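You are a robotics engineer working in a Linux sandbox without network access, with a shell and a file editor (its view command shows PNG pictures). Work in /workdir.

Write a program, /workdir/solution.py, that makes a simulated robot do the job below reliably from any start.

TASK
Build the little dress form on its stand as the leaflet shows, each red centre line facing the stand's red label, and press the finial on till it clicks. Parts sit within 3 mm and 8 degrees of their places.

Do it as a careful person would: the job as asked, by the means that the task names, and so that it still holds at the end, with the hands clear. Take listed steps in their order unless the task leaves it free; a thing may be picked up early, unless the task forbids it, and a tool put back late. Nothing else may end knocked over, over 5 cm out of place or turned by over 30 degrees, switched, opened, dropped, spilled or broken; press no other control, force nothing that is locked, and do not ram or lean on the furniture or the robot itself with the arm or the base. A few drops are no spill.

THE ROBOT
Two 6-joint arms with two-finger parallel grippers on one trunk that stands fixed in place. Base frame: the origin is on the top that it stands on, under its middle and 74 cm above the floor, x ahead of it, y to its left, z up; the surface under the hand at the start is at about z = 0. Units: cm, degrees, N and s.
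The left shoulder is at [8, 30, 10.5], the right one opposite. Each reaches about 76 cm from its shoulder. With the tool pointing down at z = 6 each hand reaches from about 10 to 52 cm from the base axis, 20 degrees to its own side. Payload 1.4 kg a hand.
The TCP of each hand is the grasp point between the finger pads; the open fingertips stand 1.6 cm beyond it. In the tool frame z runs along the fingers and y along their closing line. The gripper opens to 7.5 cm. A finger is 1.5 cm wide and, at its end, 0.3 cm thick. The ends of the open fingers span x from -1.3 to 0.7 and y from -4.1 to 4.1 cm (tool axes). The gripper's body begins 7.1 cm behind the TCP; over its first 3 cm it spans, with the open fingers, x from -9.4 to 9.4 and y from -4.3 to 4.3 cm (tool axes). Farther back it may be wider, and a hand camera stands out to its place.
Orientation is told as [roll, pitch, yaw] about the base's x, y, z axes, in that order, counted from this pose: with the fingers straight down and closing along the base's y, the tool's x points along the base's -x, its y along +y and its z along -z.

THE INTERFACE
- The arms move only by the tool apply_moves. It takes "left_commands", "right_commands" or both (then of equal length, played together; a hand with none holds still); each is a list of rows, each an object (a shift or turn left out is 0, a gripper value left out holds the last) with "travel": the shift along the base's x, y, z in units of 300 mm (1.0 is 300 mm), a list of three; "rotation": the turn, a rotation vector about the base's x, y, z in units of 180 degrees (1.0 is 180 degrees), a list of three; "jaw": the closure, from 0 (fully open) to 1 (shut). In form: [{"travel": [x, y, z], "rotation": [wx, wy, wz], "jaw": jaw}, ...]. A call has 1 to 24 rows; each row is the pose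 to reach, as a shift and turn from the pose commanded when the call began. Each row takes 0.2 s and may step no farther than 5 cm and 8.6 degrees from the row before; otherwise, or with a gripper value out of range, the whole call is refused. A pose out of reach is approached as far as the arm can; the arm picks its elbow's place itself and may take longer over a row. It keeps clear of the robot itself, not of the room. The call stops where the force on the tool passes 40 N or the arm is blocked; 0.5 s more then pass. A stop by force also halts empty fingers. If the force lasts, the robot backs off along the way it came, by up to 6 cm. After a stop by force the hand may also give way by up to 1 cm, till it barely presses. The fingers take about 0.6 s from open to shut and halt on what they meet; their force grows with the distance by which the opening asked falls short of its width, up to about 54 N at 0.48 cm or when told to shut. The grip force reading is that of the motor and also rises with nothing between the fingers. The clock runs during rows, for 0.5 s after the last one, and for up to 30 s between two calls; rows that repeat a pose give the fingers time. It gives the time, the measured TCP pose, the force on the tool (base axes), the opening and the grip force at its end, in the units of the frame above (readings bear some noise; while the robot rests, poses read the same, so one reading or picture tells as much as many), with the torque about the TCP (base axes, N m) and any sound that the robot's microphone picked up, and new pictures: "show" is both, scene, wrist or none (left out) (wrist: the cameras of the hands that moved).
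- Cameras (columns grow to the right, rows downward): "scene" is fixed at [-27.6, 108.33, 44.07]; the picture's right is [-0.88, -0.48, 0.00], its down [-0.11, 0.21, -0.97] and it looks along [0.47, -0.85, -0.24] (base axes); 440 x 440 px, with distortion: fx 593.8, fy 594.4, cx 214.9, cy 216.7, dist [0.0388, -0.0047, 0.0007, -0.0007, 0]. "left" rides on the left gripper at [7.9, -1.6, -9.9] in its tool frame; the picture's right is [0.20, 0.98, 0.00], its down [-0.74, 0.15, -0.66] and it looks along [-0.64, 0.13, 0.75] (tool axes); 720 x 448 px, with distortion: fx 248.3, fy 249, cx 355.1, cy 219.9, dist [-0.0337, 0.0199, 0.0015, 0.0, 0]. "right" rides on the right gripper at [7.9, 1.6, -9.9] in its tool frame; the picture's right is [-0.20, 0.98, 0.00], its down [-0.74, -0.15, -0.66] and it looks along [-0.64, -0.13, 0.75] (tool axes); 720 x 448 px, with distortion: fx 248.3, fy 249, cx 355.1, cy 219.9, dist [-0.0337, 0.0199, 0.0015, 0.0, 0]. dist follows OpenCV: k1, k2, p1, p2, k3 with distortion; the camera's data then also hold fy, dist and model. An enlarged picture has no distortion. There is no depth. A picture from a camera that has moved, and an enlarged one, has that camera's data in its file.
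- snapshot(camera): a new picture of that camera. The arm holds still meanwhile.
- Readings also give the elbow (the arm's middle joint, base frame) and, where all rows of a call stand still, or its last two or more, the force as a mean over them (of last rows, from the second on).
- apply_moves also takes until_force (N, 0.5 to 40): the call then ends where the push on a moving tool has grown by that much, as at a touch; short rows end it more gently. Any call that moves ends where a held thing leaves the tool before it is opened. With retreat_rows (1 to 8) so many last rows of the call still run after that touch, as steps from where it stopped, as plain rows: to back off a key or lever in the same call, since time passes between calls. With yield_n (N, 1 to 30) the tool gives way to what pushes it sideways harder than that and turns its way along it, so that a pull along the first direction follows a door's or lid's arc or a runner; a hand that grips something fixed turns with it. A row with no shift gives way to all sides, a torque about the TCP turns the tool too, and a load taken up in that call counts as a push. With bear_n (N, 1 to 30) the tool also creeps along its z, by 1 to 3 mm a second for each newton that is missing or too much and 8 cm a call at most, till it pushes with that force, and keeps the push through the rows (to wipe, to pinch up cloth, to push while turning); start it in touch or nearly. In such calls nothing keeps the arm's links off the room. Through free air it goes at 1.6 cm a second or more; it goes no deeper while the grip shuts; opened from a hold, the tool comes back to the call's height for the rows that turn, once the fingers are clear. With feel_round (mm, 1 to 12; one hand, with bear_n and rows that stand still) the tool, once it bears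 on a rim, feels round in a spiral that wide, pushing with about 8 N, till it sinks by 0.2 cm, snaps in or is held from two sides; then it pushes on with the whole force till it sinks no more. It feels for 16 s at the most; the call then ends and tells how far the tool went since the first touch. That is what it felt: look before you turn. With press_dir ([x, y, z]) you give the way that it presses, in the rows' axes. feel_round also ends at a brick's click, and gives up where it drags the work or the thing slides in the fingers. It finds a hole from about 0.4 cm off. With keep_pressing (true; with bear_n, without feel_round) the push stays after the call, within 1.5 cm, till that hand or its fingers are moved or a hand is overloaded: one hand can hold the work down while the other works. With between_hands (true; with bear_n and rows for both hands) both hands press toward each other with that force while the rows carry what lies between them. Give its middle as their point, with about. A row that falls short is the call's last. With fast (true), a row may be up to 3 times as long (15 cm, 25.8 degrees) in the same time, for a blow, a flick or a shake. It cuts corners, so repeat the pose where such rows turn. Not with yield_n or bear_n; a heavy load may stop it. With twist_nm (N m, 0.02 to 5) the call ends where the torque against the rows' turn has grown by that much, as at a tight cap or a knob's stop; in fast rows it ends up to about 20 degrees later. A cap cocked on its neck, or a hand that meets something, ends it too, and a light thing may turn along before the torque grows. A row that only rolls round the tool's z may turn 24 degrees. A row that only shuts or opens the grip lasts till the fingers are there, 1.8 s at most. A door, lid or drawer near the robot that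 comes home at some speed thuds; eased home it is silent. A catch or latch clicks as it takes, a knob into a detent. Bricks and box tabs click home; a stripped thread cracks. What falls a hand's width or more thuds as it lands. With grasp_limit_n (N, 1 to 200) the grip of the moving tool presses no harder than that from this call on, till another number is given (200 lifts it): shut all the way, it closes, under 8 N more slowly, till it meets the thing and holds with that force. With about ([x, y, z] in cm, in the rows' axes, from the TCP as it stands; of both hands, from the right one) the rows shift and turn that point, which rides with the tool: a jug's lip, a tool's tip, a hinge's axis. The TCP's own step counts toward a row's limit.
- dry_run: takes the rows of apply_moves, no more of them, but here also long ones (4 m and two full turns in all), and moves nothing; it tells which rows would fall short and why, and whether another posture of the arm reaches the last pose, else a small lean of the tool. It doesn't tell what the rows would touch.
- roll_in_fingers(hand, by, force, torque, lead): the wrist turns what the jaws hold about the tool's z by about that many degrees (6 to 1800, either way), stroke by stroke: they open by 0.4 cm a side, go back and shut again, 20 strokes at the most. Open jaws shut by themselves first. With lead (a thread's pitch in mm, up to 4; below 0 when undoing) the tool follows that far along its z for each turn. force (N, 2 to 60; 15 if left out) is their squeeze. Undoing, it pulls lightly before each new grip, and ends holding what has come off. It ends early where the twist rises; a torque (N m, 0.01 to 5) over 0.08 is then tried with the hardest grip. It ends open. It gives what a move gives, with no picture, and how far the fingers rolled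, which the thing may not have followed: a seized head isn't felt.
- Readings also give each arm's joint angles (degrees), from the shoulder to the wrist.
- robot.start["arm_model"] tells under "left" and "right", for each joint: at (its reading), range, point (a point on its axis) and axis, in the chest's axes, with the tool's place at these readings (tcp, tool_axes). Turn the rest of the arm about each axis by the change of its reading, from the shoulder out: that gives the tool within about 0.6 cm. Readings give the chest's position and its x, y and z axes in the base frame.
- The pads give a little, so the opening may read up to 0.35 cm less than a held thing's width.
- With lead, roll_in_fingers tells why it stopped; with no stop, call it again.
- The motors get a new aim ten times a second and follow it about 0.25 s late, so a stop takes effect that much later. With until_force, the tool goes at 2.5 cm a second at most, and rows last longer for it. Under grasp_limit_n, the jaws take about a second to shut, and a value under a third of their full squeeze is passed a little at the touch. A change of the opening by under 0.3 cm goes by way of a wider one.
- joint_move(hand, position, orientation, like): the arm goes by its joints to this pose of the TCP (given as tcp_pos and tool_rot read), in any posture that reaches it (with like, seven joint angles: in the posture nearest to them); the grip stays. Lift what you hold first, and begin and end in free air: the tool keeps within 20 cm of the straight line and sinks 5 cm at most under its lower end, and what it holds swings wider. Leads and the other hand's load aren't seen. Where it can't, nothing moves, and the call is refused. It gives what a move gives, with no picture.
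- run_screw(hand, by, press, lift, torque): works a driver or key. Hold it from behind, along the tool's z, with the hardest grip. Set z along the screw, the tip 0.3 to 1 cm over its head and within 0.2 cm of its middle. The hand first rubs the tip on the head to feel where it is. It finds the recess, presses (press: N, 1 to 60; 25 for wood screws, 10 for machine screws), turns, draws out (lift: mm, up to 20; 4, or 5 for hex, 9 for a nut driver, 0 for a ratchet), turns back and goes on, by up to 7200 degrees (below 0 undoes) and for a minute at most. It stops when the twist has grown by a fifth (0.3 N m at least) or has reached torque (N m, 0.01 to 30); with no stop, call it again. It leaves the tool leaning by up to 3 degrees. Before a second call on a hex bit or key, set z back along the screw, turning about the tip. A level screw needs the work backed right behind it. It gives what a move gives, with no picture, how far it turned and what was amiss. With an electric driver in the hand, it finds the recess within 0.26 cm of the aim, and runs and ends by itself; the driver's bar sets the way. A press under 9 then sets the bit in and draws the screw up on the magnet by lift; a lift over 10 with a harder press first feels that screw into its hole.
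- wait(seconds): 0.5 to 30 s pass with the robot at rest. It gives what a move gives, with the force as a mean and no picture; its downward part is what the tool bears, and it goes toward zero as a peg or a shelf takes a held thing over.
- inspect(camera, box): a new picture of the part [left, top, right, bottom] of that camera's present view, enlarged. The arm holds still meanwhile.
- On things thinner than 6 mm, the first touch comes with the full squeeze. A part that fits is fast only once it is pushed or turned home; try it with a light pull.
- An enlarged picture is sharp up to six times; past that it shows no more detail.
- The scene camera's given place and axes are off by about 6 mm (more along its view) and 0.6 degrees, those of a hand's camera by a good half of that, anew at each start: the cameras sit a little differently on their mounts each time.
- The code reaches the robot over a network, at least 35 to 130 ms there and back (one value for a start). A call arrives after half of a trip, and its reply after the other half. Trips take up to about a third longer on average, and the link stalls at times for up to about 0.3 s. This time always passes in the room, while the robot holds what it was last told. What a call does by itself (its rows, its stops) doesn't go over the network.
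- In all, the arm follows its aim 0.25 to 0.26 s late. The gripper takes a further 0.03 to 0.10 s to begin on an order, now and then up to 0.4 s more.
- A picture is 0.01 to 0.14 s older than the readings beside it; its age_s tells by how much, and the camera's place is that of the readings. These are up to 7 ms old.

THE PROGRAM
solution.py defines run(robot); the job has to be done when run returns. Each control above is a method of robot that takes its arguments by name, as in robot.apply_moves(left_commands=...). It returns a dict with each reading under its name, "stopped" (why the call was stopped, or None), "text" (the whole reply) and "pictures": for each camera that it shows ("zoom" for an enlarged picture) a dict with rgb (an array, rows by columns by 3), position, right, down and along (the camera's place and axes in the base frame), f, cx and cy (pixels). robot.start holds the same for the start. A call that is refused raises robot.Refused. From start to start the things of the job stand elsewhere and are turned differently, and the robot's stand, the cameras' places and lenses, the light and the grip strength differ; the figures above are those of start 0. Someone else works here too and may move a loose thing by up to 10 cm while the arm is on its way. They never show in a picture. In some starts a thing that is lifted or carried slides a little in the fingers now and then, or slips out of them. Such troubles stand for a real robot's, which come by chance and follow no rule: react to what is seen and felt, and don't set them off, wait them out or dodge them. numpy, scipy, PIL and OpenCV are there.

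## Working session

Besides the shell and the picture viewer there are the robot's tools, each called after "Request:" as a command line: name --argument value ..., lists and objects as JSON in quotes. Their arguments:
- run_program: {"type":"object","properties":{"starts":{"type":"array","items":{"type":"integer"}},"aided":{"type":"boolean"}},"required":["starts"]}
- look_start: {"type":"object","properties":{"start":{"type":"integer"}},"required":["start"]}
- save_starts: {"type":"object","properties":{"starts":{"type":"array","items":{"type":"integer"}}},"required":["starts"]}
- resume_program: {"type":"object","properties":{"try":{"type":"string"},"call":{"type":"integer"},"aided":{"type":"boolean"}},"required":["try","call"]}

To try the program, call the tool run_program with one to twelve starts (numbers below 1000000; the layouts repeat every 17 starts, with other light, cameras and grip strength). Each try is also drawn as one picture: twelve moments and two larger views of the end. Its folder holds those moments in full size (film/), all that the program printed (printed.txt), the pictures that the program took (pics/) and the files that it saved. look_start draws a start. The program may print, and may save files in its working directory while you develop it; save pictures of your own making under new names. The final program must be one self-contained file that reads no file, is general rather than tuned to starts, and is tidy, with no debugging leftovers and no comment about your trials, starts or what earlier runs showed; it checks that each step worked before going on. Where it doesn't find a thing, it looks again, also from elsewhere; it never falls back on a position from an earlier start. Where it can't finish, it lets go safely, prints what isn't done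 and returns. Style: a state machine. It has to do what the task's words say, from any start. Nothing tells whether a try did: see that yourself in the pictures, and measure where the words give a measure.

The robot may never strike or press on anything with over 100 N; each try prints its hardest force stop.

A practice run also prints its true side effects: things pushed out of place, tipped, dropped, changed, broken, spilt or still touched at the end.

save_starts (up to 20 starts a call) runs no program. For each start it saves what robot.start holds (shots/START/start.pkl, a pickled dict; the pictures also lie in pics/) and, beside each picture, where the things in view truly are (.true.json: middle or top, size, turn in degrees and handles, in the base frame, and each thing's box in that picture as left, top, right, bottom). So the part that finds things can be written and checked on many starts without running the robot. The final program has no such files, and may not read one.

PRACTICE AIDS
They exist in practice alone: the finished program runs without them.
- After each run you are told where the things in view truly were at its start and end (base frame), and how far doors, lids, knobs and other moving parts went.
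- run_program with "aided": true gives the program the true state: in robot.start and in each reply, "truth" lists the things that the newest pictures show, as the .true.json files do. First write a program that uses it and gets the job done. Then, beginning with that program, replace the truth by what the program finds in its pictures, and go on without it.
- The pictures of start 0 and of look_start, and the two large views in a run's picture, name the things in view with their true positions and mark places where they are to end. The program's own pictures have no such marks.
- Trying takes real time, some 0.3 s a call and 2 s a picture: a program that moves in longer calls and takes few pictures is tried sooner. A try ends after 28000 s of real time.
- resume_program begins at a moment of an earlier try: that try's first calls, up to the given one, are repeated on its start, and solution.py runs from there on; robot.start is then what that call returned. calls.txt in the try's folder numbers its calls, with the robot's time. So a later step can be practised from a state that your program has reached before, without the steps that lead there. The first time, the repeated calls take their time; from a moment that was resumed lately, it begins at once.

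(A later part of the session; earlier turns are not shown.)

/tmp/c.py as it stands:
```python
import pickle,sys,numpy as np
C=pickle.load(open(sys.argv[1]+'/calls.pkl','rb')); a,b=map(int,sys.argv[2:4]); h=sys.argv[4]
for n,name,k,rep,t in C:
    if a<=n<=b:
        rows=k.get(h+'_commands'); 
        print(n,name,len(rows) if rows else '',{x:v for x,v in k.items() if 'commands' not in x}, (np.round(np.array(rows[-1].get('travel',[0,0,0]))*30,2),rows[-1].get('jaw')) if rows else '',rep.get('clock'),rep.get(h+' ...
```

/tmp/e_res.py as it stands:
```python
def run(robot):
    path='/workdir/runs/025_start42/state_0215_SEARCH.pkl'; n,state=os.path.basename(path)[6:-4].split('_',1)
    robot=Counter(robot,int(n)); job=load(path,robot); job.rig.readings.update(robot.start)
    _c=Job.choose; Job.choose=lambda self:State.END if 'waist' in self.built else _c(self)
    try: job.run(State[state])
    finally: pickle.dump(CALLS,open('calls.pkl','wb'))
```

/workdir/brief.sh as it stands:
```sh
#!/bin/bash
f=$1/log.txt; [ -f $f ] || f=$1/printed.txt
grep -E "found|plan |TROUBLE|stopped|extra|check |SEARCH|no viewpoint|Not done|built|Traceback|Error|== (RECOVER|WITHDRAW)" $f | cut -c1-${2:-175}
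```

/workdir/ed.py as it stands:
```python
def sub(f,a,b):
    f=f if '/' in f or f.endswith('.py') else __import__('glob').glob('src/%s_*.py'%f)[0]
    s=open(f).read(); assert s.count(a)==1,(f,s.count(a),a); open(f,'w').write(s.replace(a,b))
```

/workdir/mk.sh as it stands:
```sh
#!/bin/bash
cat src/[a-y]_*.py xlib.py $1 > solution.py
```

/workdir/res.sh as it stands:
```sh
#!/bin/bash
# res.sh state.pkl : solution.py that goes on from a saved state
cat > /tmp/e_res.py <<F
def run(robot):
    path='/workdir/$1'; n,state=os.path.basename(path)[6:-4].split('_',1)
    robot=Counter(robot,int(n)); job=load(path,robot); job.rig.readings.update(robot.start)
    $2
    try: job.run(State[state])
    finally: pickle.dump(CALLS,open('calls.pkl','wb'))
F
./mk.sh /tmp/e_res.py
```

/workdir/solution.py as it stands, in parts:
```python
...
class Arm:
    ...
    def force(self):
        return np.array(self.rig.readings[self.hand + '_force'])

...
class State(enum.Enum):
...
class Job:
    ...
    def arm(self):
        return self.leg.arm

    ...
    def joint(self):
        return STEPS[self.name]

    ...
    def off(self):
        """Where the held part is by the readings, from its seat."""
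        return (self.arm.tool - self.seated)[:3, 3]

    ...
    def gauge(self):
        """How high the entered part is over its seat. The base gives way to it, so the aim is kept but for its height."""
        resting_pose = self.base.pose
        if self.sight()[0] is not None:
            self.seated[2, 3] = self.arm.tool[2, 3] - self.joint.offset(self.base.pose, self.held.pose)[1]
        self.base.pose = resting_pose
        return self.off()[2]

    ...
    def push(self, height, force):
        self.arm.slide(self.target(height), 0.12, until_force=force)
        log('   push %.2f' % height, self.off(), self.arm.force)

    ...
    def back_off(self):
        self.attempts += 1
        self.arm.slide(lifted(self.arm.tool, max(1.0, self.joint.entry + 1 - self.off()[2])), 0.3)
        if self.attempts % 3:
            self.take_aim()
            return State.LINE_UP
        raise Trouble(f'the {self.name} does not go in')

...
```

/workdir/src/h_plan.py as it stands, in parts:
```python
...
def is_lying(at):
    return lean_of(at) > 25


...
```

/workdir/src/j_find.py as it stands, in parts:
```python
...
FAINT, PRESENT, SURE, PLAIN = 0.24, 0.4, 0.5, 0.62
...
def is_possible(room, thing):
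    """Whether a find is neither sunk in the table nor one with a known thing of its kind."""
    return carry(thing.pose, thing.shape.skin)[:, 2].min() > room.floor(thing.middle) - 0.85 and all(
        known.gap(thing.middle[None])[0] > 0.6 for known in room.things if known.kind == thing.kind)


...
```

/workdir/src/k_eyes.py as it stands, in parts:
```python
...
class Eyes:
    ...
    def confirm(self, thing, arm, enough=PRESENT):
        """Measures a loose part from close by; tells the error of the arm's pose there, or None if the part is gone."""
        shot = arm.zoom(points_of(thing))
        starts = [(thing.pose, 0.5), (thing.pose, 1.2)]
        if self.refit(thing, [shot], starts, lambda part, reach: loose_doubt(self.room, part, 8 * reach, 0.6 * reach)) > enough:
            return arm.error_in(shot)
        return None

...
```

```bash
cd /workdir && PYTHONPATH=. python - <<'EOF'
from ed import sub
sub('k','''        return self.confirm(thing, arm, SURE) is not None and is_possible(self.room, thing)
''','''        enough = SURE if is_lying(thing.pose) else (PRESENT + SURE) / 2
        return self.confirm(thing, arm, enough) is not None and is_possible(self.room, thing)
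''')
EOF
sed -n '/plan pole/,/plan cage/p' runs/031_start1010/log.txt | grep -v "round" | cut -c1-120 | head -90; ./res.sh runs/030_start306/state_0320_CHOOSE.pkl pass; ./brief.sh runs/030_start306 | tail -12
```

```text
   plan pole 4 left grip yaw -90 tilt 10 w 0.9 FINAL [31.57  2.61  2.07] yaw 0.7 lean 0.4
== FETCH pole call 95 clock 176.9 real 310 cpu 35
      refit 0.84 #101 pole [45.48 15.67  0.61] yaw 90.4 lean 0.0
   at [-0.06 -0.09  0.12] [-2.   0.  -1.1]
   gap 0.91 0.9460000000000002
== PRESENT pole call 111 clock 199.4 real 338 cpu 35
      refit 0.71 #121 pole [31.86  2.84  6.29] yaw 1.6 lean 1.1
   sight [0.26 4.25 2.  ] base 0.71 [-0.5  1.5 -0.6]
   slid 0.27 1.7
== LINE_UP pole call 121 clock 213.9 real 369 cpu 37
   settle [-0.03  0.06  2.87] [ 0.6 -1.2  0.3]
   settle [-0.02 -0.01  2.86] [ 0.5  0.1 -0.2]
      refit 0.71 #128 pole [31.56  2.59  4.86] yaw 0.6 lean 0.6
   sight [0.17 2.84 0.3 ] base 0.71 [ 0.3  0.3 -0.6]
   slid 0.03 0.3
== ENTER pole call 129 clock 220.4 real 382 cpu 37
   push 2.16 [-0.03  0.04  2.37] [-0.4 -0.4  0.9]
   push 2.16 [-0.06 -0.04  2.32] [-2.2  2.5 -1.7]
      refit 0.74 #134 pole [31.74  2.7   4.4 ] yaw 0.7 lean 0.3
   sight [0.05 2.4  0.64] base 0.69 [-0.9  0.1 -0.6]
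      refit 0.71 #138 pole [31.73  2.66  5.26] yaw 0.0 lean 0.9
   sight [0.04 3.26 0.57] base 0.70 [-1.6 -0.1 -1.4]
   slid 0.02 0.5
== LINE_UP pole call 138 clock 227.3 real 400 cpu 37
   settle [-0.    0.04  2.85] [1.4 0.6 0.4]
      refit 0.72 #144 pole [31.77  2.86  4.85] yaw 0.7 lean 0.6
   sight [0.22 2.87 1.2 ] base 0.70 [0.6 0.6 0.1]
   slid 0.05 0.7
== ENTER pole call 145 clock 232.6 real 411 cpu 38
   push 2.16 [0.03 0.03 2.36] [-0.2 -0.6  1.4]
   push 2.16 [0.04 0.07 2.32] [-1.6  1.9  0.4]
      refit 0.71 #150 pole [31.7   2.69  4.36] yaw 1.1 lean 0.6
   sight [0.05 2.4  1.02] base 0.68 [ 0.7 -0.5  1.7]
      refit 0.71 #154 pole [31.75  2.58  5.16] yaw -1.1 lean 1.1
   sight [0.12 3.18 1.64] base 0.70 [-0.9 -0.1 -1.2]
   slid 0.02 1.3
== LINE_UP pole call 154 clock 239.4 real 431 cpu 38
   settle [-0.01 -0.08  3.08] [-1.1  0.2 -1.1]
   settle [-0.07  0.02  2.74] [ 0.6 -0.6  0.2]
   settle [-0.02  0.05  2.75] [ 0.1  0.  -0.7]
      refit 0.75 #162 pole [31.64  2.74  4.7 ] yaw 1.2 lean 0.3
   sight [0.09 2.73 1.16] base 0.71 [ 0.8 -0.9  0.7]
   slid 0.01 1.0
== ENTER pole call 163 clock 246.7 real 448 cpu 38
   push 2.16 [ 0.07 -0.03  2.62] [ 0.1  1.  -0.1]
   push 2.16 [0.05 0.03 2.49] [ 0.2 -0.4  3.3]
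   push 2.16 [ 0.02 -0.01  2.45] [0.  0.7 3.7]
   push 2.16 [-0.02 -0.11  2.42] [-0.8  1.6  4.9]
   push 2.16 [ 0.   -0.08  2.41] [1.2 0.7 6.9]
      refit 0.76 #171 pole [31.73  2.44  4.49] yaw 0.6 lean 0.8
   sight [0.21 2.54 0.56] base 0.69 [ 0.  -0.1  6. ]
TROUBLE Trouble('the pole does not go in')
== RECOVER pole call 172 clock 256.6 real 472 cpu 39
== CHOOSE pole call 174 clock 259.1 real 476 cpu 39
   plan pole 4 left grip yaw -91 tilt 11 w 0.9 FINAL [31.67  2.63  1.97] yaw 90.2 lean 0.5
== PRESENT pole call 174 clock 259.1 real 476 cpu 39
      refit 0.80 #184 pole [31.5   2.49  6.61] yaw 89.6 lean 1.6
   sight [0.11 4.64 1.79] base 0.76 [-0.9  0.   0. ]
   slid 0.20 1.5
== LINE_UP pole call 184 clock 277.4 real 511 cpu 40
   settle [-0.03 -0.06  2.72] [ 0.7 -0.8  0.3]
   settle [-0.06  0.03  2.92] [ 0.7  0.5 -1.2]
   settle [-0.08 -0.    2.91] [-0.7  0.2 -0.7]
      refit 0.81 #192 pole [31.48  2.57  4.86] yaw 91.0 lean 0.1
   sight [0.08 2.87 0.81] base 0.75 [ 0.6  0.2 -0.8]
   slid 0.11 0.4
== ENTER pole call 193 clock 285.0 real 527 cpu 40
   push 2.16 [ 0.08 -0.01  2.44] [-0.5 -0.5  1.3]
   push 2.16 [-0.02 -0.09  2.38] [-1.  -0.4  0.1]
   push 2.16 [-0.04  0.01  2.31] [-0.4 -1.4  3.8]
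      refit 0.78 #199 pole [31.59  2.57  4.35] yaw 89.6 lean 0.5
   sight [0.09 2.36 0.73] base 0.75 [ 0.4 -1.6  2.4]
== SEAT pole call 199 clock 290.3 real 542 cpu 41
   push 0.85 [-0.14 -0.06  0.6 ] [-1.7  2.5 -0.4]
   push 0.05 [0.   0.01 0.14] [0.7 0.3 0.9]
   push -0.15 [ 0.06  0.01 -0.01] [ 0.7 -2.6  4.7]
      refit 0.82 #205 pole [31.64  2.59  1.94] yaw 90.1 lean 0.3
   sight [ 0.05 -0.05  0.45] base 0.67 [ 1.1 -0.3  3.4]
== RELEASE pole call 205 clock 297.7 real 561 cpu 41
   eased [ 0.02 -0.02 -0.06] [-0.8  0.   1.9]
== CHECK pole call 209 clock 303.3 real 569 cpu 41
      refit 0.84 #211 pole [31.6   2.61  1.97] yaw -89.8 lean 0.2
   check pole [ 0.05 -0.04  0.43] pole [31.6   2.61  1.97] yaw -89.8 lean 0.2
== CHOOSE pole call 211 clock 303.3 real 572 cpu 41
   plan plate -inf left grip yaw 15 tilt 20 w 3.0 stage [41.41 27.63  0.6 ] yaw 0.0 lean 0.0
== FETCH plate call 211 clock 303.3 real 573 cpu 42
      refit 0.88 #217 plate [20.33 -6.52  0.61] yaw 0.5 lean 0.3
   at [0.02 0.02 0.11] [-1.  -0.4  2.9]
   gap 2.87 2.9966357774711843
== SET_DOWN plate call 227 clock 325.1 real 605 cpu 42
== SEARCH bust call 337 clock 526.8 real 923 cpu 106
   found bust bust [34.64 19.49  4.87] yaw -4.1 lean 115.0 TRUE d[-0.01  0.26  0.91] yaw -9 tilt 115 (own yaw -4)
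   plan bust 4 None
TROUBLE Trouble('there is no way to take the bust')
== RECOVER bust call 352 clock 548.7 real 961 cpu 112
== SEARCH bust call 353 clock 550.9 real 963 cpu 112
   found bust bust [34.65 19.49  4.87] yaw -4.1 lean 115.0 TRUE d[-0.    0.26  0.91] yaw -9 tilt 115 (own yaw -4)
   plan bust 4 None
TROUBLE Trouble('there is no way to take the bust')
== RECOVER bust call 368 clock 573.1 real 999 cpu 118
== WITHDRAW bust call 369 clock 575.3 real 1000 cpu 118
Not done: bust, first arm, second arm, neck, plate, finial not in place (there is no way to take the bust).
```

```bash
cd /workdir && PYTHONPATH=. python - <<'EOF'
from ed import sub
sub('l','''        for _ in range(5):
            self.push(entry - 0.4, 12)
            if self.off()[2] < entry - 0.23 or self.arm.force[2] - hanging > (3 if self.joint.mouth[0] else 7):
                break
        if self.gauge() < entry - 0.18:
            return State.PRESS if self.name == 'finial' else State.SEAT
        return self.back_off()
''','''        for pushes_left in range(5, -1, -1):
            self.push(entry - 0.4, 12)
            stuck = not pushes_left or self.arm.force[2] - hanging > (3 if self.joint.mouth[0] else 7)
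            if (stuck or self.off()[2] < entry - 0.23) and self.gauge() < entry - 0.18:
                return State.PRESS if self.name == 'finial' else State.SEAT
            if stuck:
                break
        return self.back_off()
''')
EOF
ls runs/030_start306 | grep state | tr '\n' ' '; ./res.sh runs/030_start306/state_0320_CHOOSE.pkl "job.setbacks.clear(); _c=Job.choose; Job.choose=lambda s: State.WITHDRAW if 'bust' in s.built else _c(s)"; tail -8 solution.py
```

```text
state_0047_CHOOSE.pkl state_0096_CHOOSE.pkl state_0142_CHOOSE.pkl state_0191_CHOOSE.pkl state_0196_SEARCH.pkl state_0212_CHOOSE.pkl state_0262_CHOOSE.pkl state_0278_RECOVER.pkl state_0279_SEARCH.pkl state_0290_CHOOSE.pkl state_0304_RECOVER.pkl state_0305_SEARCH.pkl state_0320_CHOOSE.pkl state_0320_RECOVER.pkl state_0321_CHOOSE.pkl state_0321_SEARCH.pkl state_0336_CHOOSE.pkl state_0336_RECOVER.pkl state_0337_CHOOSE.pkl state_0337_SEARCH.pkl state_0352_CHOOSE.pkl state_0352_RECOVER.pkl state_0353_CHOOSE.pkl state_0353_SEARCH.pkl state_0368_CHOOSE.pkl state_0368_RECOVER.pkl state_0369_CHOOSE.pkl             cv2.imwrite('fit_%04d_%s.jpg'%(n,kind),np.hstack([overlay(z,trial,others) for z in shots[:3]]),[cv2.IMWRITE_JPEG_QUALITY,80])
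    else: print(tag,*map(fmt,a))
def run(robot):
    path='/workdir/runs/030_start306/state_0320_CHOOSE.pkl'; n,state=os.path.basename(path)[6:-4].split('_',1)
    robot=Counter(robot,int(n)); job=load(path,robot); job.rig.readings.update(robot.start)
    job.setbacks.clear(); _c=Job.choose; Job.choose=lambda s: State.WITHDRAW if 'bust' in s.built else _c(s)
    try: job.run(State[state])
    finally: pickle.dump(CALLS,open('calls.pkl','wb'))
```

Request:
resume_program --try "030_start306" --call 320 --aided true

```text
start 306: the program ran to its end; ended at 1154 s after 448 calls; force stops 3, the hardest at 46 N; side effects: none; picture: runs/032_start306/film.png
truly, at the start (base frame, cm): square form pole middle [45.6, 11.0, 5.4], turned -90.0 degrees; skirt cage middle [30.0, 9.1, 2.1], turned -16.0 degrees; hip section middle [46.6, -8.8, 4.0], turned -180.0 degrees; waist section middle [8.8, -10.3, 2.2], turned -83.0 degrees; bust section middle [34.6, 23.6, 4.8], turned -16.0 degrees; neck section middle [37.6, -31.8, 2.5], turned -88.0 degrees; form arm middle [52.2, -21.3, 4.2], turned -79.0 degrees; form arm middle [33.8, 37.1, 3.6], turned 0.0 degrees; neck plate middle [19.7, -15.8, 1.0], turned 92.0 degrees; wooden finial middle [49.0, -34.2, 2.1], turned -135.0 degrees; blue project board middle [35.6, -2.0, 1.4], turned -90.0 degrees; small form stand middle [31.6, -2.0, 2.6], turned -90.0 degrees; dress form leaflet middle [65.4, -2.0, 13.3], turned -90.0 degrees
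truly, at the end (base frame, cm): square form pole middle [31.7, -2.0, 6.8], turned -180.0 degrees; skirt cage middle [31.7, -1.9, 8.1], turned -90.0 degrees; hip section middle [31.9, -1.9, 13.0], turned -90.0 degrees; waist section middle [31.6, -1.9, 17.4], turned -90.0 degrees; bust section middle [26.8, -26.8, 2.8], turned -45.0 degrees; neck section middle [37.8, -31.8, 2.5], turned -88.0 degrees; form arm middle [60.1, -21.0, 3.6], turned -99.0 degrees; form arm middle [33.8, 37.1, 3.6], turned 0.0 degrees; wooden finial middle [49.2, -34.1, 2.1], turned -135.0 degrees
15]
      find arm True [0.22 0.24 0.15 0.38 0.31 0.34 0.38 0.32 0.33]
   [729] extra {'stops so far': '3, the hardest at 46 N'}
   [730] extra {'stops so far': '3, the hardest at 46 N'}
      refit 0.42 #732 arm [ 49.46 -36.4    1.72] yaw 32.3 lean 90.8 TRUE d[-14.72 -15.63  -2.27] yaw -99 tilt 28 (own yaw 32)
   [733] extra {'stops so far': '3, the hardest at 46 N'}
   [734] extra {'stops so far': '3, the hardest at 46 N'}
   [735] extra {'stops so far': '3, the hardest at 46 N'}
   [737] extra {'stops so far': '3, the hardest at 46 N'}
   [738] extra {'stops so far': '3, the hardest at 46 N'}
   [740] extra {'stops so far': '3, the hardest at 46 N'}
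   [741] extra {'stops so far': '3, the hardest at 46 N'}
   [743] extra {'stops so far': '3, the hardest at 46 N'}
   [744] extra {'stops so far': '3, the hardest at 46 N'}
   [746] extra {'stops so far': '3, the hardest at 46 N'}
   [747] extra {'stops so far': '3, the hardest at 46 N'}
   [749] extra {'stops so far': '3, the hardest at 46 N'}
   [750] extra {'stops so far': '3, the hardest at 46 N'}
      find arm False [0.4  0.21 0.38]
      find arm True [0.4  0.21 0.38 0.3  0.26 0.4  0.28 0.27 0.3 ]
   [752] extra {'stops so far': '3, the hardest at 46 N'}
   [753] extra {'stops so far': '3, the hardest at 46 N'}
      refit 0.09 #755 arm [55.81 19.52  0.01] yaw 173.6 lean 30.7 TRUE d[ 23.64 -17.12  -0.76] yaw 0 tilt 0 (own yaw 173)
   [756] extra {'stops so far': '3, the hardest at 46 N'}
   [757] extra {'stops so far': '3, the hardest at 46 N'}
      refit 0.32 #759 arm [55.73  2.23  1.44] yaw -139.6 lean 89.0 TRUE d[-4.31 26.88 -2.26] yaw -99 tilt 28 (own yaw -140)
   [760] extra {'stops so far': '3, the hardest at 46 N'}
   [761] extra {'stops so far': '3, the hardest at 46 N'}
      refit 0.32 #763 arm [55.67 18.22  1.39] yaw 133.7 lean 83.4 TRUE d[ 21.46 -22.34  -1.8 ] yaw 0 tilt 0 (own yaw 133)
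TROUBLE Trouble('first arm not found')
== PUT_AWAY bust call 763 clock 1137.5 real 1754 cpu 56
   plan bust -inf None
== LOWER bust call 763 clock 1137.5 real 1755 cpu 57
   [764] extra {'stops so far': '3, the hardest at 46 N'}
   [765] extra {'stops so far': '3, the hardest at 46 N'}
   [766] extra {'stops so far': '3, the hardest at 46 N'}
== WITHDRAW bust call 766 clock 1146.9 real 1773 cpu 57
   [767] extra {'stops so far': '3, the hardest at 46 N'}
   [768] extra {'stops so far': '3, the hardest at 46 N'}
Not done: bust, first arm, second arm, neck, plate, finial not in place (first arm not found).
```

```bash
cd /workdir; grep -v "stops so far\|round " runs/032_start306/printed.txt | cut -c1-210 | head -60
```

```text
== CHOOSE bust call 320 clock 498.8 real 693 cpu 1
   plan bust 4 right grip yaw 177 tilt 90 w 1.1 stage [ 35.41 -20.8    4.94] yaw -64.1 lean 114.9
== FETCH bust call 320 clock 498.8 real 695 cpu 2
      refit 0.90 #327 bust [34.54 19.54  4.81] yaw -4.1 lean 114.9 TRUE d[-0.12  0.31  0.85] yaw -9 tilt 115 (own yaw -4)
   at [ 0.13 -0.02 -0.06] [ 0.5  0.6 -0.6]
   gap 1.14 1.1450000000000005
== SET_DOWN bust call 335 clock 528.3 real 741 cpu 4
      refit 0.89 #339 bust [ 35.17 -20.56  13.15] yaw -65.0 lean 115.2 TRUE d[ 0.51 -0.14  0.98] yaw -69 tilt 115 (own yaw -65)
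   slid 0.22 0.8
   down [-0.01 -0.03  0.07] [-0.3  0.  -1.1]
      refit 0.88 #346 bust [ 35.47 -21.03   4.82] yaw -65.3 lean 114.8 TRUE d[ 0.49 -0.19  0.86] yaw -69 tilt 115 (own yaw -66)
== CHOOSE bust call 346 clock 546.3 real 780 cpu 5
   plan bust 99 right grip yaw -2 tilt 90 w 1.1 stage [ 45.7  -22.     4.94] yaw -85.3 lean 114.8
== FETCH bust call 346 clock 546.3 real 781 cpu 6
      refit 0.87 #352 bust [ 35.49 -21.04   4.92] yaw -64.2 lean 115.3 TRUE d[ 0.52 -0.21  0.95] yaw -69 tilt 115 (own yaw -65)
   at [-0.    0.   -0.03] [0.4 0.3 0.3]
   gap 1.14 1.1450000000000005
== SET_DOWN bust call 360 clock 569.6 real 815 cpu 6
      refit 0.83 #364 bust [ 45.64 -22.07  12.99] yaw -86.6 lean 115.4 TRUE d[0.29 0.05 1.01] yaw -89 tilt 115 (own yaw -87)
   slid 0.05 1.5
   down [ 0.1  -0.03  0.02] [ 0.  -0.2 -0.3]
      refit 0.85 #371 bust [ 45.84 -22.39   4.87] yaw -92.3 lean 115.2 TRUE d[ 0.39 -0.02  0.9 ] yaw -89 tilt 115 (own yaw -93)
== CHOOSE bust call 371 clock 583.4 real 846 cpu 7
   plan bust 99 right grip yaw 10 tilt 90 w 1.1 stage [ 33.9  -19.09   4.95] yaw -32.3 lean 115.2
== FETCH bust call 371 clock 583.4 real 847 cpu 8
      refit 0.86 #376 bust [ 45.82 -22.38   4.93] yaw -92.7 lean 115.3 TRUE d[ 0.37 -0.01  0.96] yaw -89 tilt 115 (own yaw -93)
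   at [-0.04 -0.09 -0.23] [ 0.5  0.8 -1.2]
   gap 1.16 1.1450000000000005
== SET_DOWN bust call 385 clock 600.7 real 873 cpu 8
      refit 0.89 #389 bust [ 34.39 -19.1   13.12] yaw -35.2 lean 115.7 TRUE d[-0.05  0.67  0.93] yaw -30 tilt 116 (own yaw -36)
   slid 0.10 1.3
   down [ 0.09  0.02 -0.07] [ 0.8 -0.5  1.9]
      refit 0.90 #396 bust [ 34.06 -19.2    4.87] yaw -33.3 lean 115.1 TRUE d[-0.06  0.6   0.9 ] yaw -29 tilt 115 (own yaw -34)
== CHOOSE bust call 396 clock 616.7 real 909 cpu 8
   plan bust 99 right grip yaw -90 tilt 91 w 1.3 stage [ 40.81 -17.57   1.1 ] yaw 106.7 lean 12.0
== FETCH bust call 396 clock 616.7 real 910 cpu 9
      refit 0.84 #401 bust [ 34.02 -19.22   4.79] yaw -33.1 lean 114.9 TRUE d[-0.1   0.56  0.83] yaw -29 tilt 115 (own yaw -34)
   [402] extra {'stopped in row 7 (right hand)': "the force on the tool changed by as much as was asked; the commanded pose now lies on the row's line, as far along as the tool got"}
   [402] stopped: stopped in row 7 (right hand): the force on the tool changed by as much as was asked; the commanded pose now lies on the row's line, as far along as the tool got
   at [0.09 0.07 0.12] [ 0.2 -1.2  4.3]
   gap 1.3 1.34
TROUBLE Trouble('the part has left the fingers')
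== RECOVER bust call 409 clock 637.2 real 942 cpu 10
   [410] extra {'stopped in row 2 (right hand)': 'the held thing left the tool; the commanded pose is now the measured one'}
   [410] stopped: stopped in row 2 (right hand): the held thing left the tool; the commanded pose is now the measured one
== SEARCH bust call 410 clock 638.1 real 943 cpu 10
      find bust False [0.11 0.12 0.13]
      find bust True [0.11 0.12 0.13 0.64 0.43 0.18 0.18 0.16 0.13]
      refit 0.81 #426 bust [ 32.35 -21.35   4.87] yaw -29.8 lean 115.3 TRUE d[0.03 0.65 0.89] yaw -31 tilt 115 (own yaw -30)
   found bust bust [ 32.35 -21.35   4.87] yaw -29.8 lean 115.3 TRUE d[0.03 0.65 0.89] yaw -31 tilt 115 (own yaw -30)
== CHOOSE bust call 426 clock 665.3 real 977 cpu 13
   plan bust 99 right grip yaw -90 tilt 91 w 1.3 stage [ 40.82 -17.6    1.1 ] yaw 110.2 lean 12.0
== FETCH bust call 426 clock 665.3 real 978 cpu 14
      refit 0.85 #432 bust [ 32.26 -21.42   4.8 ] yaw -29.8 lean 114.9 TRUE d[-0.06  0.57  0.83] yaw -31 tilt 115 (own yaw -30)
   [435] stopped: stopped in row 4 (right hand): the force on the tool passed its limit at 46 N (the readings are from after the stop); the commanded pose is now the measured one
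   [436] stopped: stopped in row 6 (right hand): the force on the tool changed by as much as was asked; the commanded pose now lies on the row's line, as far along as the tool got
   at [0.02 0.57 2.6 ] [-1.4  0.5  0.6]
TROUBLE Trouble('the fingers missed the bust')
== RECOVER bust call 437 clock 685.9 real 1006 cpu 14
== CHOOSE bust call 438 clock 687.0 real 1007 cpu 14
```

View /workdir/runs/032_start306/film.png

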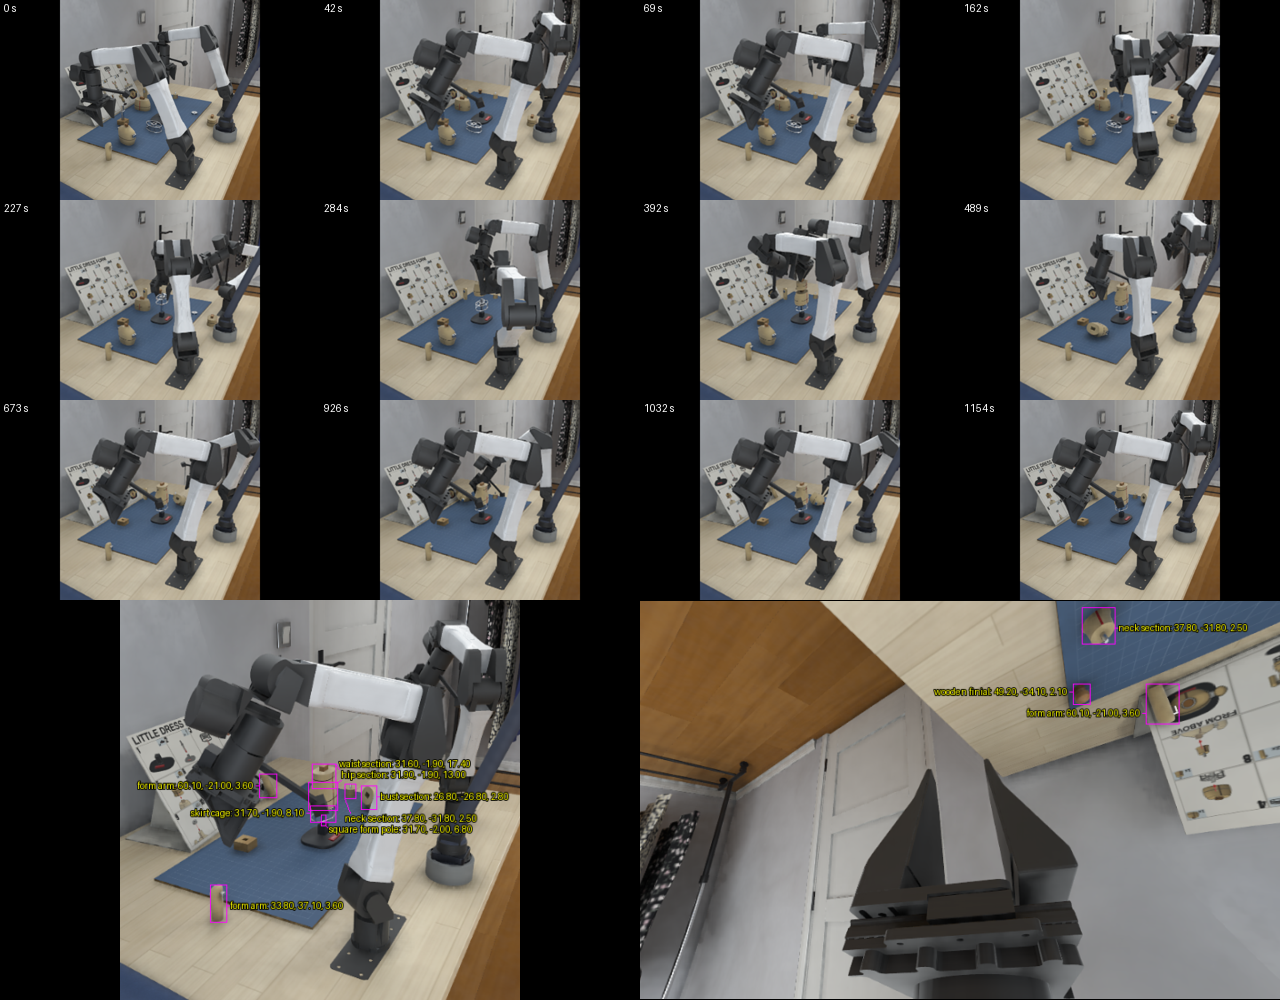

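```bash
cd /workdir && grep -v "stops so far\|round " runs/032_start306/printed.txt | cut -c1-180 | sed -n '60,125p'; grep -n "round first" runs/032_start306/printed.txt | head -20; python /tmp/c.py 032_start306 432 436 right 2>&1 | cut -c1-200
```

```text
== CHOOSE bust call 438 clock 687.0 real 1007 cpu 14
   plan bust 99 right grip yaw -0 tilt 90 w 1.1 stage [ 27.73 -23.67   4.94] yaw -9.8 lean 114.9
== FETCH bust call 438 clock 687.0 real 1007 cpu 15
      refit 0.91 #443 bust [ 32.88 -20.96   4.85] yaw -41.3 lean 115.1 TRUE d[0.14 0.5  0.89] yaw -38 tilt 115 (own yaw -42)
== CHOOSE bust call 443 clock 694.6 real 1017 cpu 16
   plan bust 99 right grip yaw 3 tilt 90 w 1.1 stage [ 31.99 -18.59   4.95] yaw -1.3 lean 115.1
== FETCH bust call 443 clock 694.6 real 1018 cpu 17
      refit 0.89 #448 bust [ 32.89 -20.96   4.86] yaw -41.2 lean 115.2 TRUE d[0.15 0.5  0.89] yaw -38 tilt 115 (own yaw -42)
   at [-0.02 -0.01 -0.02] [-0.3 -0.7  0.1]
   gap 1.16 1.1450000000000005
== SET_DOWN bust call 454 clock 710.3 real 1039 cpu 17
      refit 0.93 #458 bust [ 32.15 -18.94  12.86] yaw -1.0 lean 114.4 TRUE d[0.01 0.26 0.92] yaw 2 tilt 114 (own yaw -1)
   slid 0.05 0.7
   down [ 0.05 -0.03 -0.06] [ 1.5 -1.2  0.6]
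      refit 0.87 #465 bust [ 31.99 -18.59   4.83] yaw -1.1 lean 115.1 TRUE d[0.03 0.33 0.87] yaw 2 tilt 115 (own yaw -1)
== CHOOSE bust call 465 clock 725.1 real 1069 cpu 18
   plan bust 99 right grip yaw -90 tilt 91 w 1.3 stage [ 45.89 -12.78   1.1 ] yaw 118.9 lean 12.0
== FETCH bust call 465 clock 725.1 real 1070 cpu 19
      refit 0.82 #470 bust [ 31.98 -18.65   4.79] yaw -1.3 lean 114.9 TRUE d[0.03 0.27 0.82] yaw 2 tilt 115 (own yaw -2)
   [474] stopped: stopped in row 4 (right hand): the force on the tool passed its limit at 42 N (the readings are from after the stop); the commanded pose is now the measured one
   at [-0.41  0.62  3.11] [ 0.4 -0.6  1.2]
TROUBLE Trouble('the fingers missed the bust')
== RECOVER bust call 475 clock 743.7 real 1093 cpu 20
== CHOOSE bust call 476 clock 744.8 real 1094 cpu 20
   plan bust 99 right grip yaw 3 tilt 90 w 1.1 stage [ 28.26 -23.81   4.94] yaw -21.3 lean 114.9
== FETCH bust call 476 clock 744.8 real 1095 cpu 21
      refit 0.88 #481 bust [ 31.7  -18.01   4.81] yaw 3.9 lean 115.0 TRUE d[0.03 0.31 0.84] yaw 0 tilt 115 (own yaw 4)
== CHOOSE bust call 481 clock 752.7 real 1105 cpu 21
   plan bust 99 right grip yaw -3 tilt 90 w 1.1 stage [ 45.63 -21.43   4.94] yaw -76.1 lean 115.0
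== FETCH bust call 481 clock 752.7 real 1106 cpu 22
      refit 0.88 #486 bust [ 31.68 -18.02   4.84] yaw 5.0 lean 115.2 TRUE d[0.01 0.32 0.88] yaw 0 tilt 115 (own yaw 5)
   at [ 0.   -0.09 -0.07] [-1.9 -0.3 -0.7]
   gap 1.16 1.1450000000000014
== SET_DOWN bust call 494 clock 769.2 real 1126 cpu 23
      refit 0.84 #498 bust [ 45.23 -21.42  12.69] yaw -76.5 lean 114.0 TRUE d[ 0.36 -0.11  0.95] yaw -80 tilt 114 (own yaw -77)
   slid 0.06 1.2
   down [-0.11  0.1  -0.03] [ 0.   0.1 -0.6]
      refit 0.83 #505 bust [ 45.53 -21.45   4.95] yaw -75.6 lean 115.4 TRUE d[ 0.4  -0.09  0.97] yaw -81 tilt 115 (own yaw -76)
== CHOOSE bust call 505 clock 785.5 real 1155 cpu 23
   plan bust 99 right grip yaw 90 tilt 70 w 3.8 stage [ 32.06 -22.22   0.6 ] yaw 160.0 lean 0.0
== FETCH bust call 505 clock 785.5 real 1156 cpu 23
      refit 0.71 #510 bust [ 45.6  -21.45   4.93] yaw -76.2 lean 115.4 TRUE d[ 0.47 -0.08  0.95] yaw -81 tilt 115 (own yaw -77)
   at [ 0.27 -0.03  0.24] [0.1 0.4 0.8]
TROUBLE Trouble('the fingers missed the bust')
== RECOVER bust call 517 clock 803.7 real 1181 cpu 24
== CHOOSE bust call 518 clock 804.9 real 1182 cpu 24
   plan bust 99 right grip yaw 90 tilt 70 w 3.8 stage [ 32.06 -22.22   0.6 ] yaw 160.0 lean 0.0
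== FETCH bust call 518 clock 804.9 real 1182 cpu 24
      refit 0.73 #523 bust [ 45.66 -21.38   4.91] yaw -75.9 lean 115.3 TRUE d[ 0.44 -0.04  0.94] yaw -80 tilt 115 (own yaw -76)
   at [2.2  0.43 1.7 ] [-11.4  -3.2  21.5]
TROUBLE Trouble('the fingers missed the bust')
== RECOVER bust call 528 clock 818.9 real 1205 cpu 25
== CHOOSE bust call 529 clock 820.0 real 1207 cpu 25
   plan bust 99 right grip yaw 90 tilt 70 w 3.8 stage [ 32.06 -22.22   0.6 ] yaw 160.0 lean 0.0
== FETCH bust call 529 clock 820.0 real 1207 cpu 25
      refit 0.73 #534 bust [ 47.77 -21.12   4.92] yaw -78.6 lean 115.4 TRUE d[0.4  0.   0.95] yaw -83 tilt 115 (own yaw -79)
== CHOOSE bust call 534 clock 824.9 real 1214 cpu 25
   plan bust 99 right grip yaw 90 tilt 70 w 3.8 stage [ 32.06 -22.22   0.6 ] yaw 160.0 lean 0.0
== FETCH bust call 534 clock 824.9 real 1214 cpu 26
      refit 0.73 #539 bust [ 47.76 -21.13   4.92] yaw -78.6 lean 115.4 TRUE d[ 0.38 -0.01  0.95] yaw -83 tilt 115 (own yaw -79)
   at [1.51 0.24 1.58] [-14.7  -1.8  22.9]
TROUBLE Trouble('the fingers missed the bust')
== RECOVER bust call 545 clock 840.5 real 1239 cpu 26
== CHOOSE bust call 546 clock 841.6 real 1240 cpu 26
   plan bust 99 right grip yaw 90 tilt 70 w 3.8 stage [ 32.06 -22.22   0.6 ] yaw 160.0 lean 0.0
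== FETCH bust call 546 clock 841.6 real 1240 cpu 26
17:      round first arm 0.96
39:      round first arm 0.79
87:      round first arm 0.91
96:      round first arm 0.95
146:      round first arm 0.88
155:      round first arm 0.93
498:      round first arm 0.18
Traceback (most recent call last):
  File "/tmp/c.py", line 2, in <module>
    C=pickle.load(open(sys.argv[1]+'/calls.pkl','rb')); a,b=map(int,sys.argv[2:4]); h=sys.argv[4]
                  ~~~~^^^^^^^^^^^^^^^^^^^^^^^^^^^^^^^
FileNotFoundError: [Errno 2] No such file or directory: '032_start306/calls.pkl'
```

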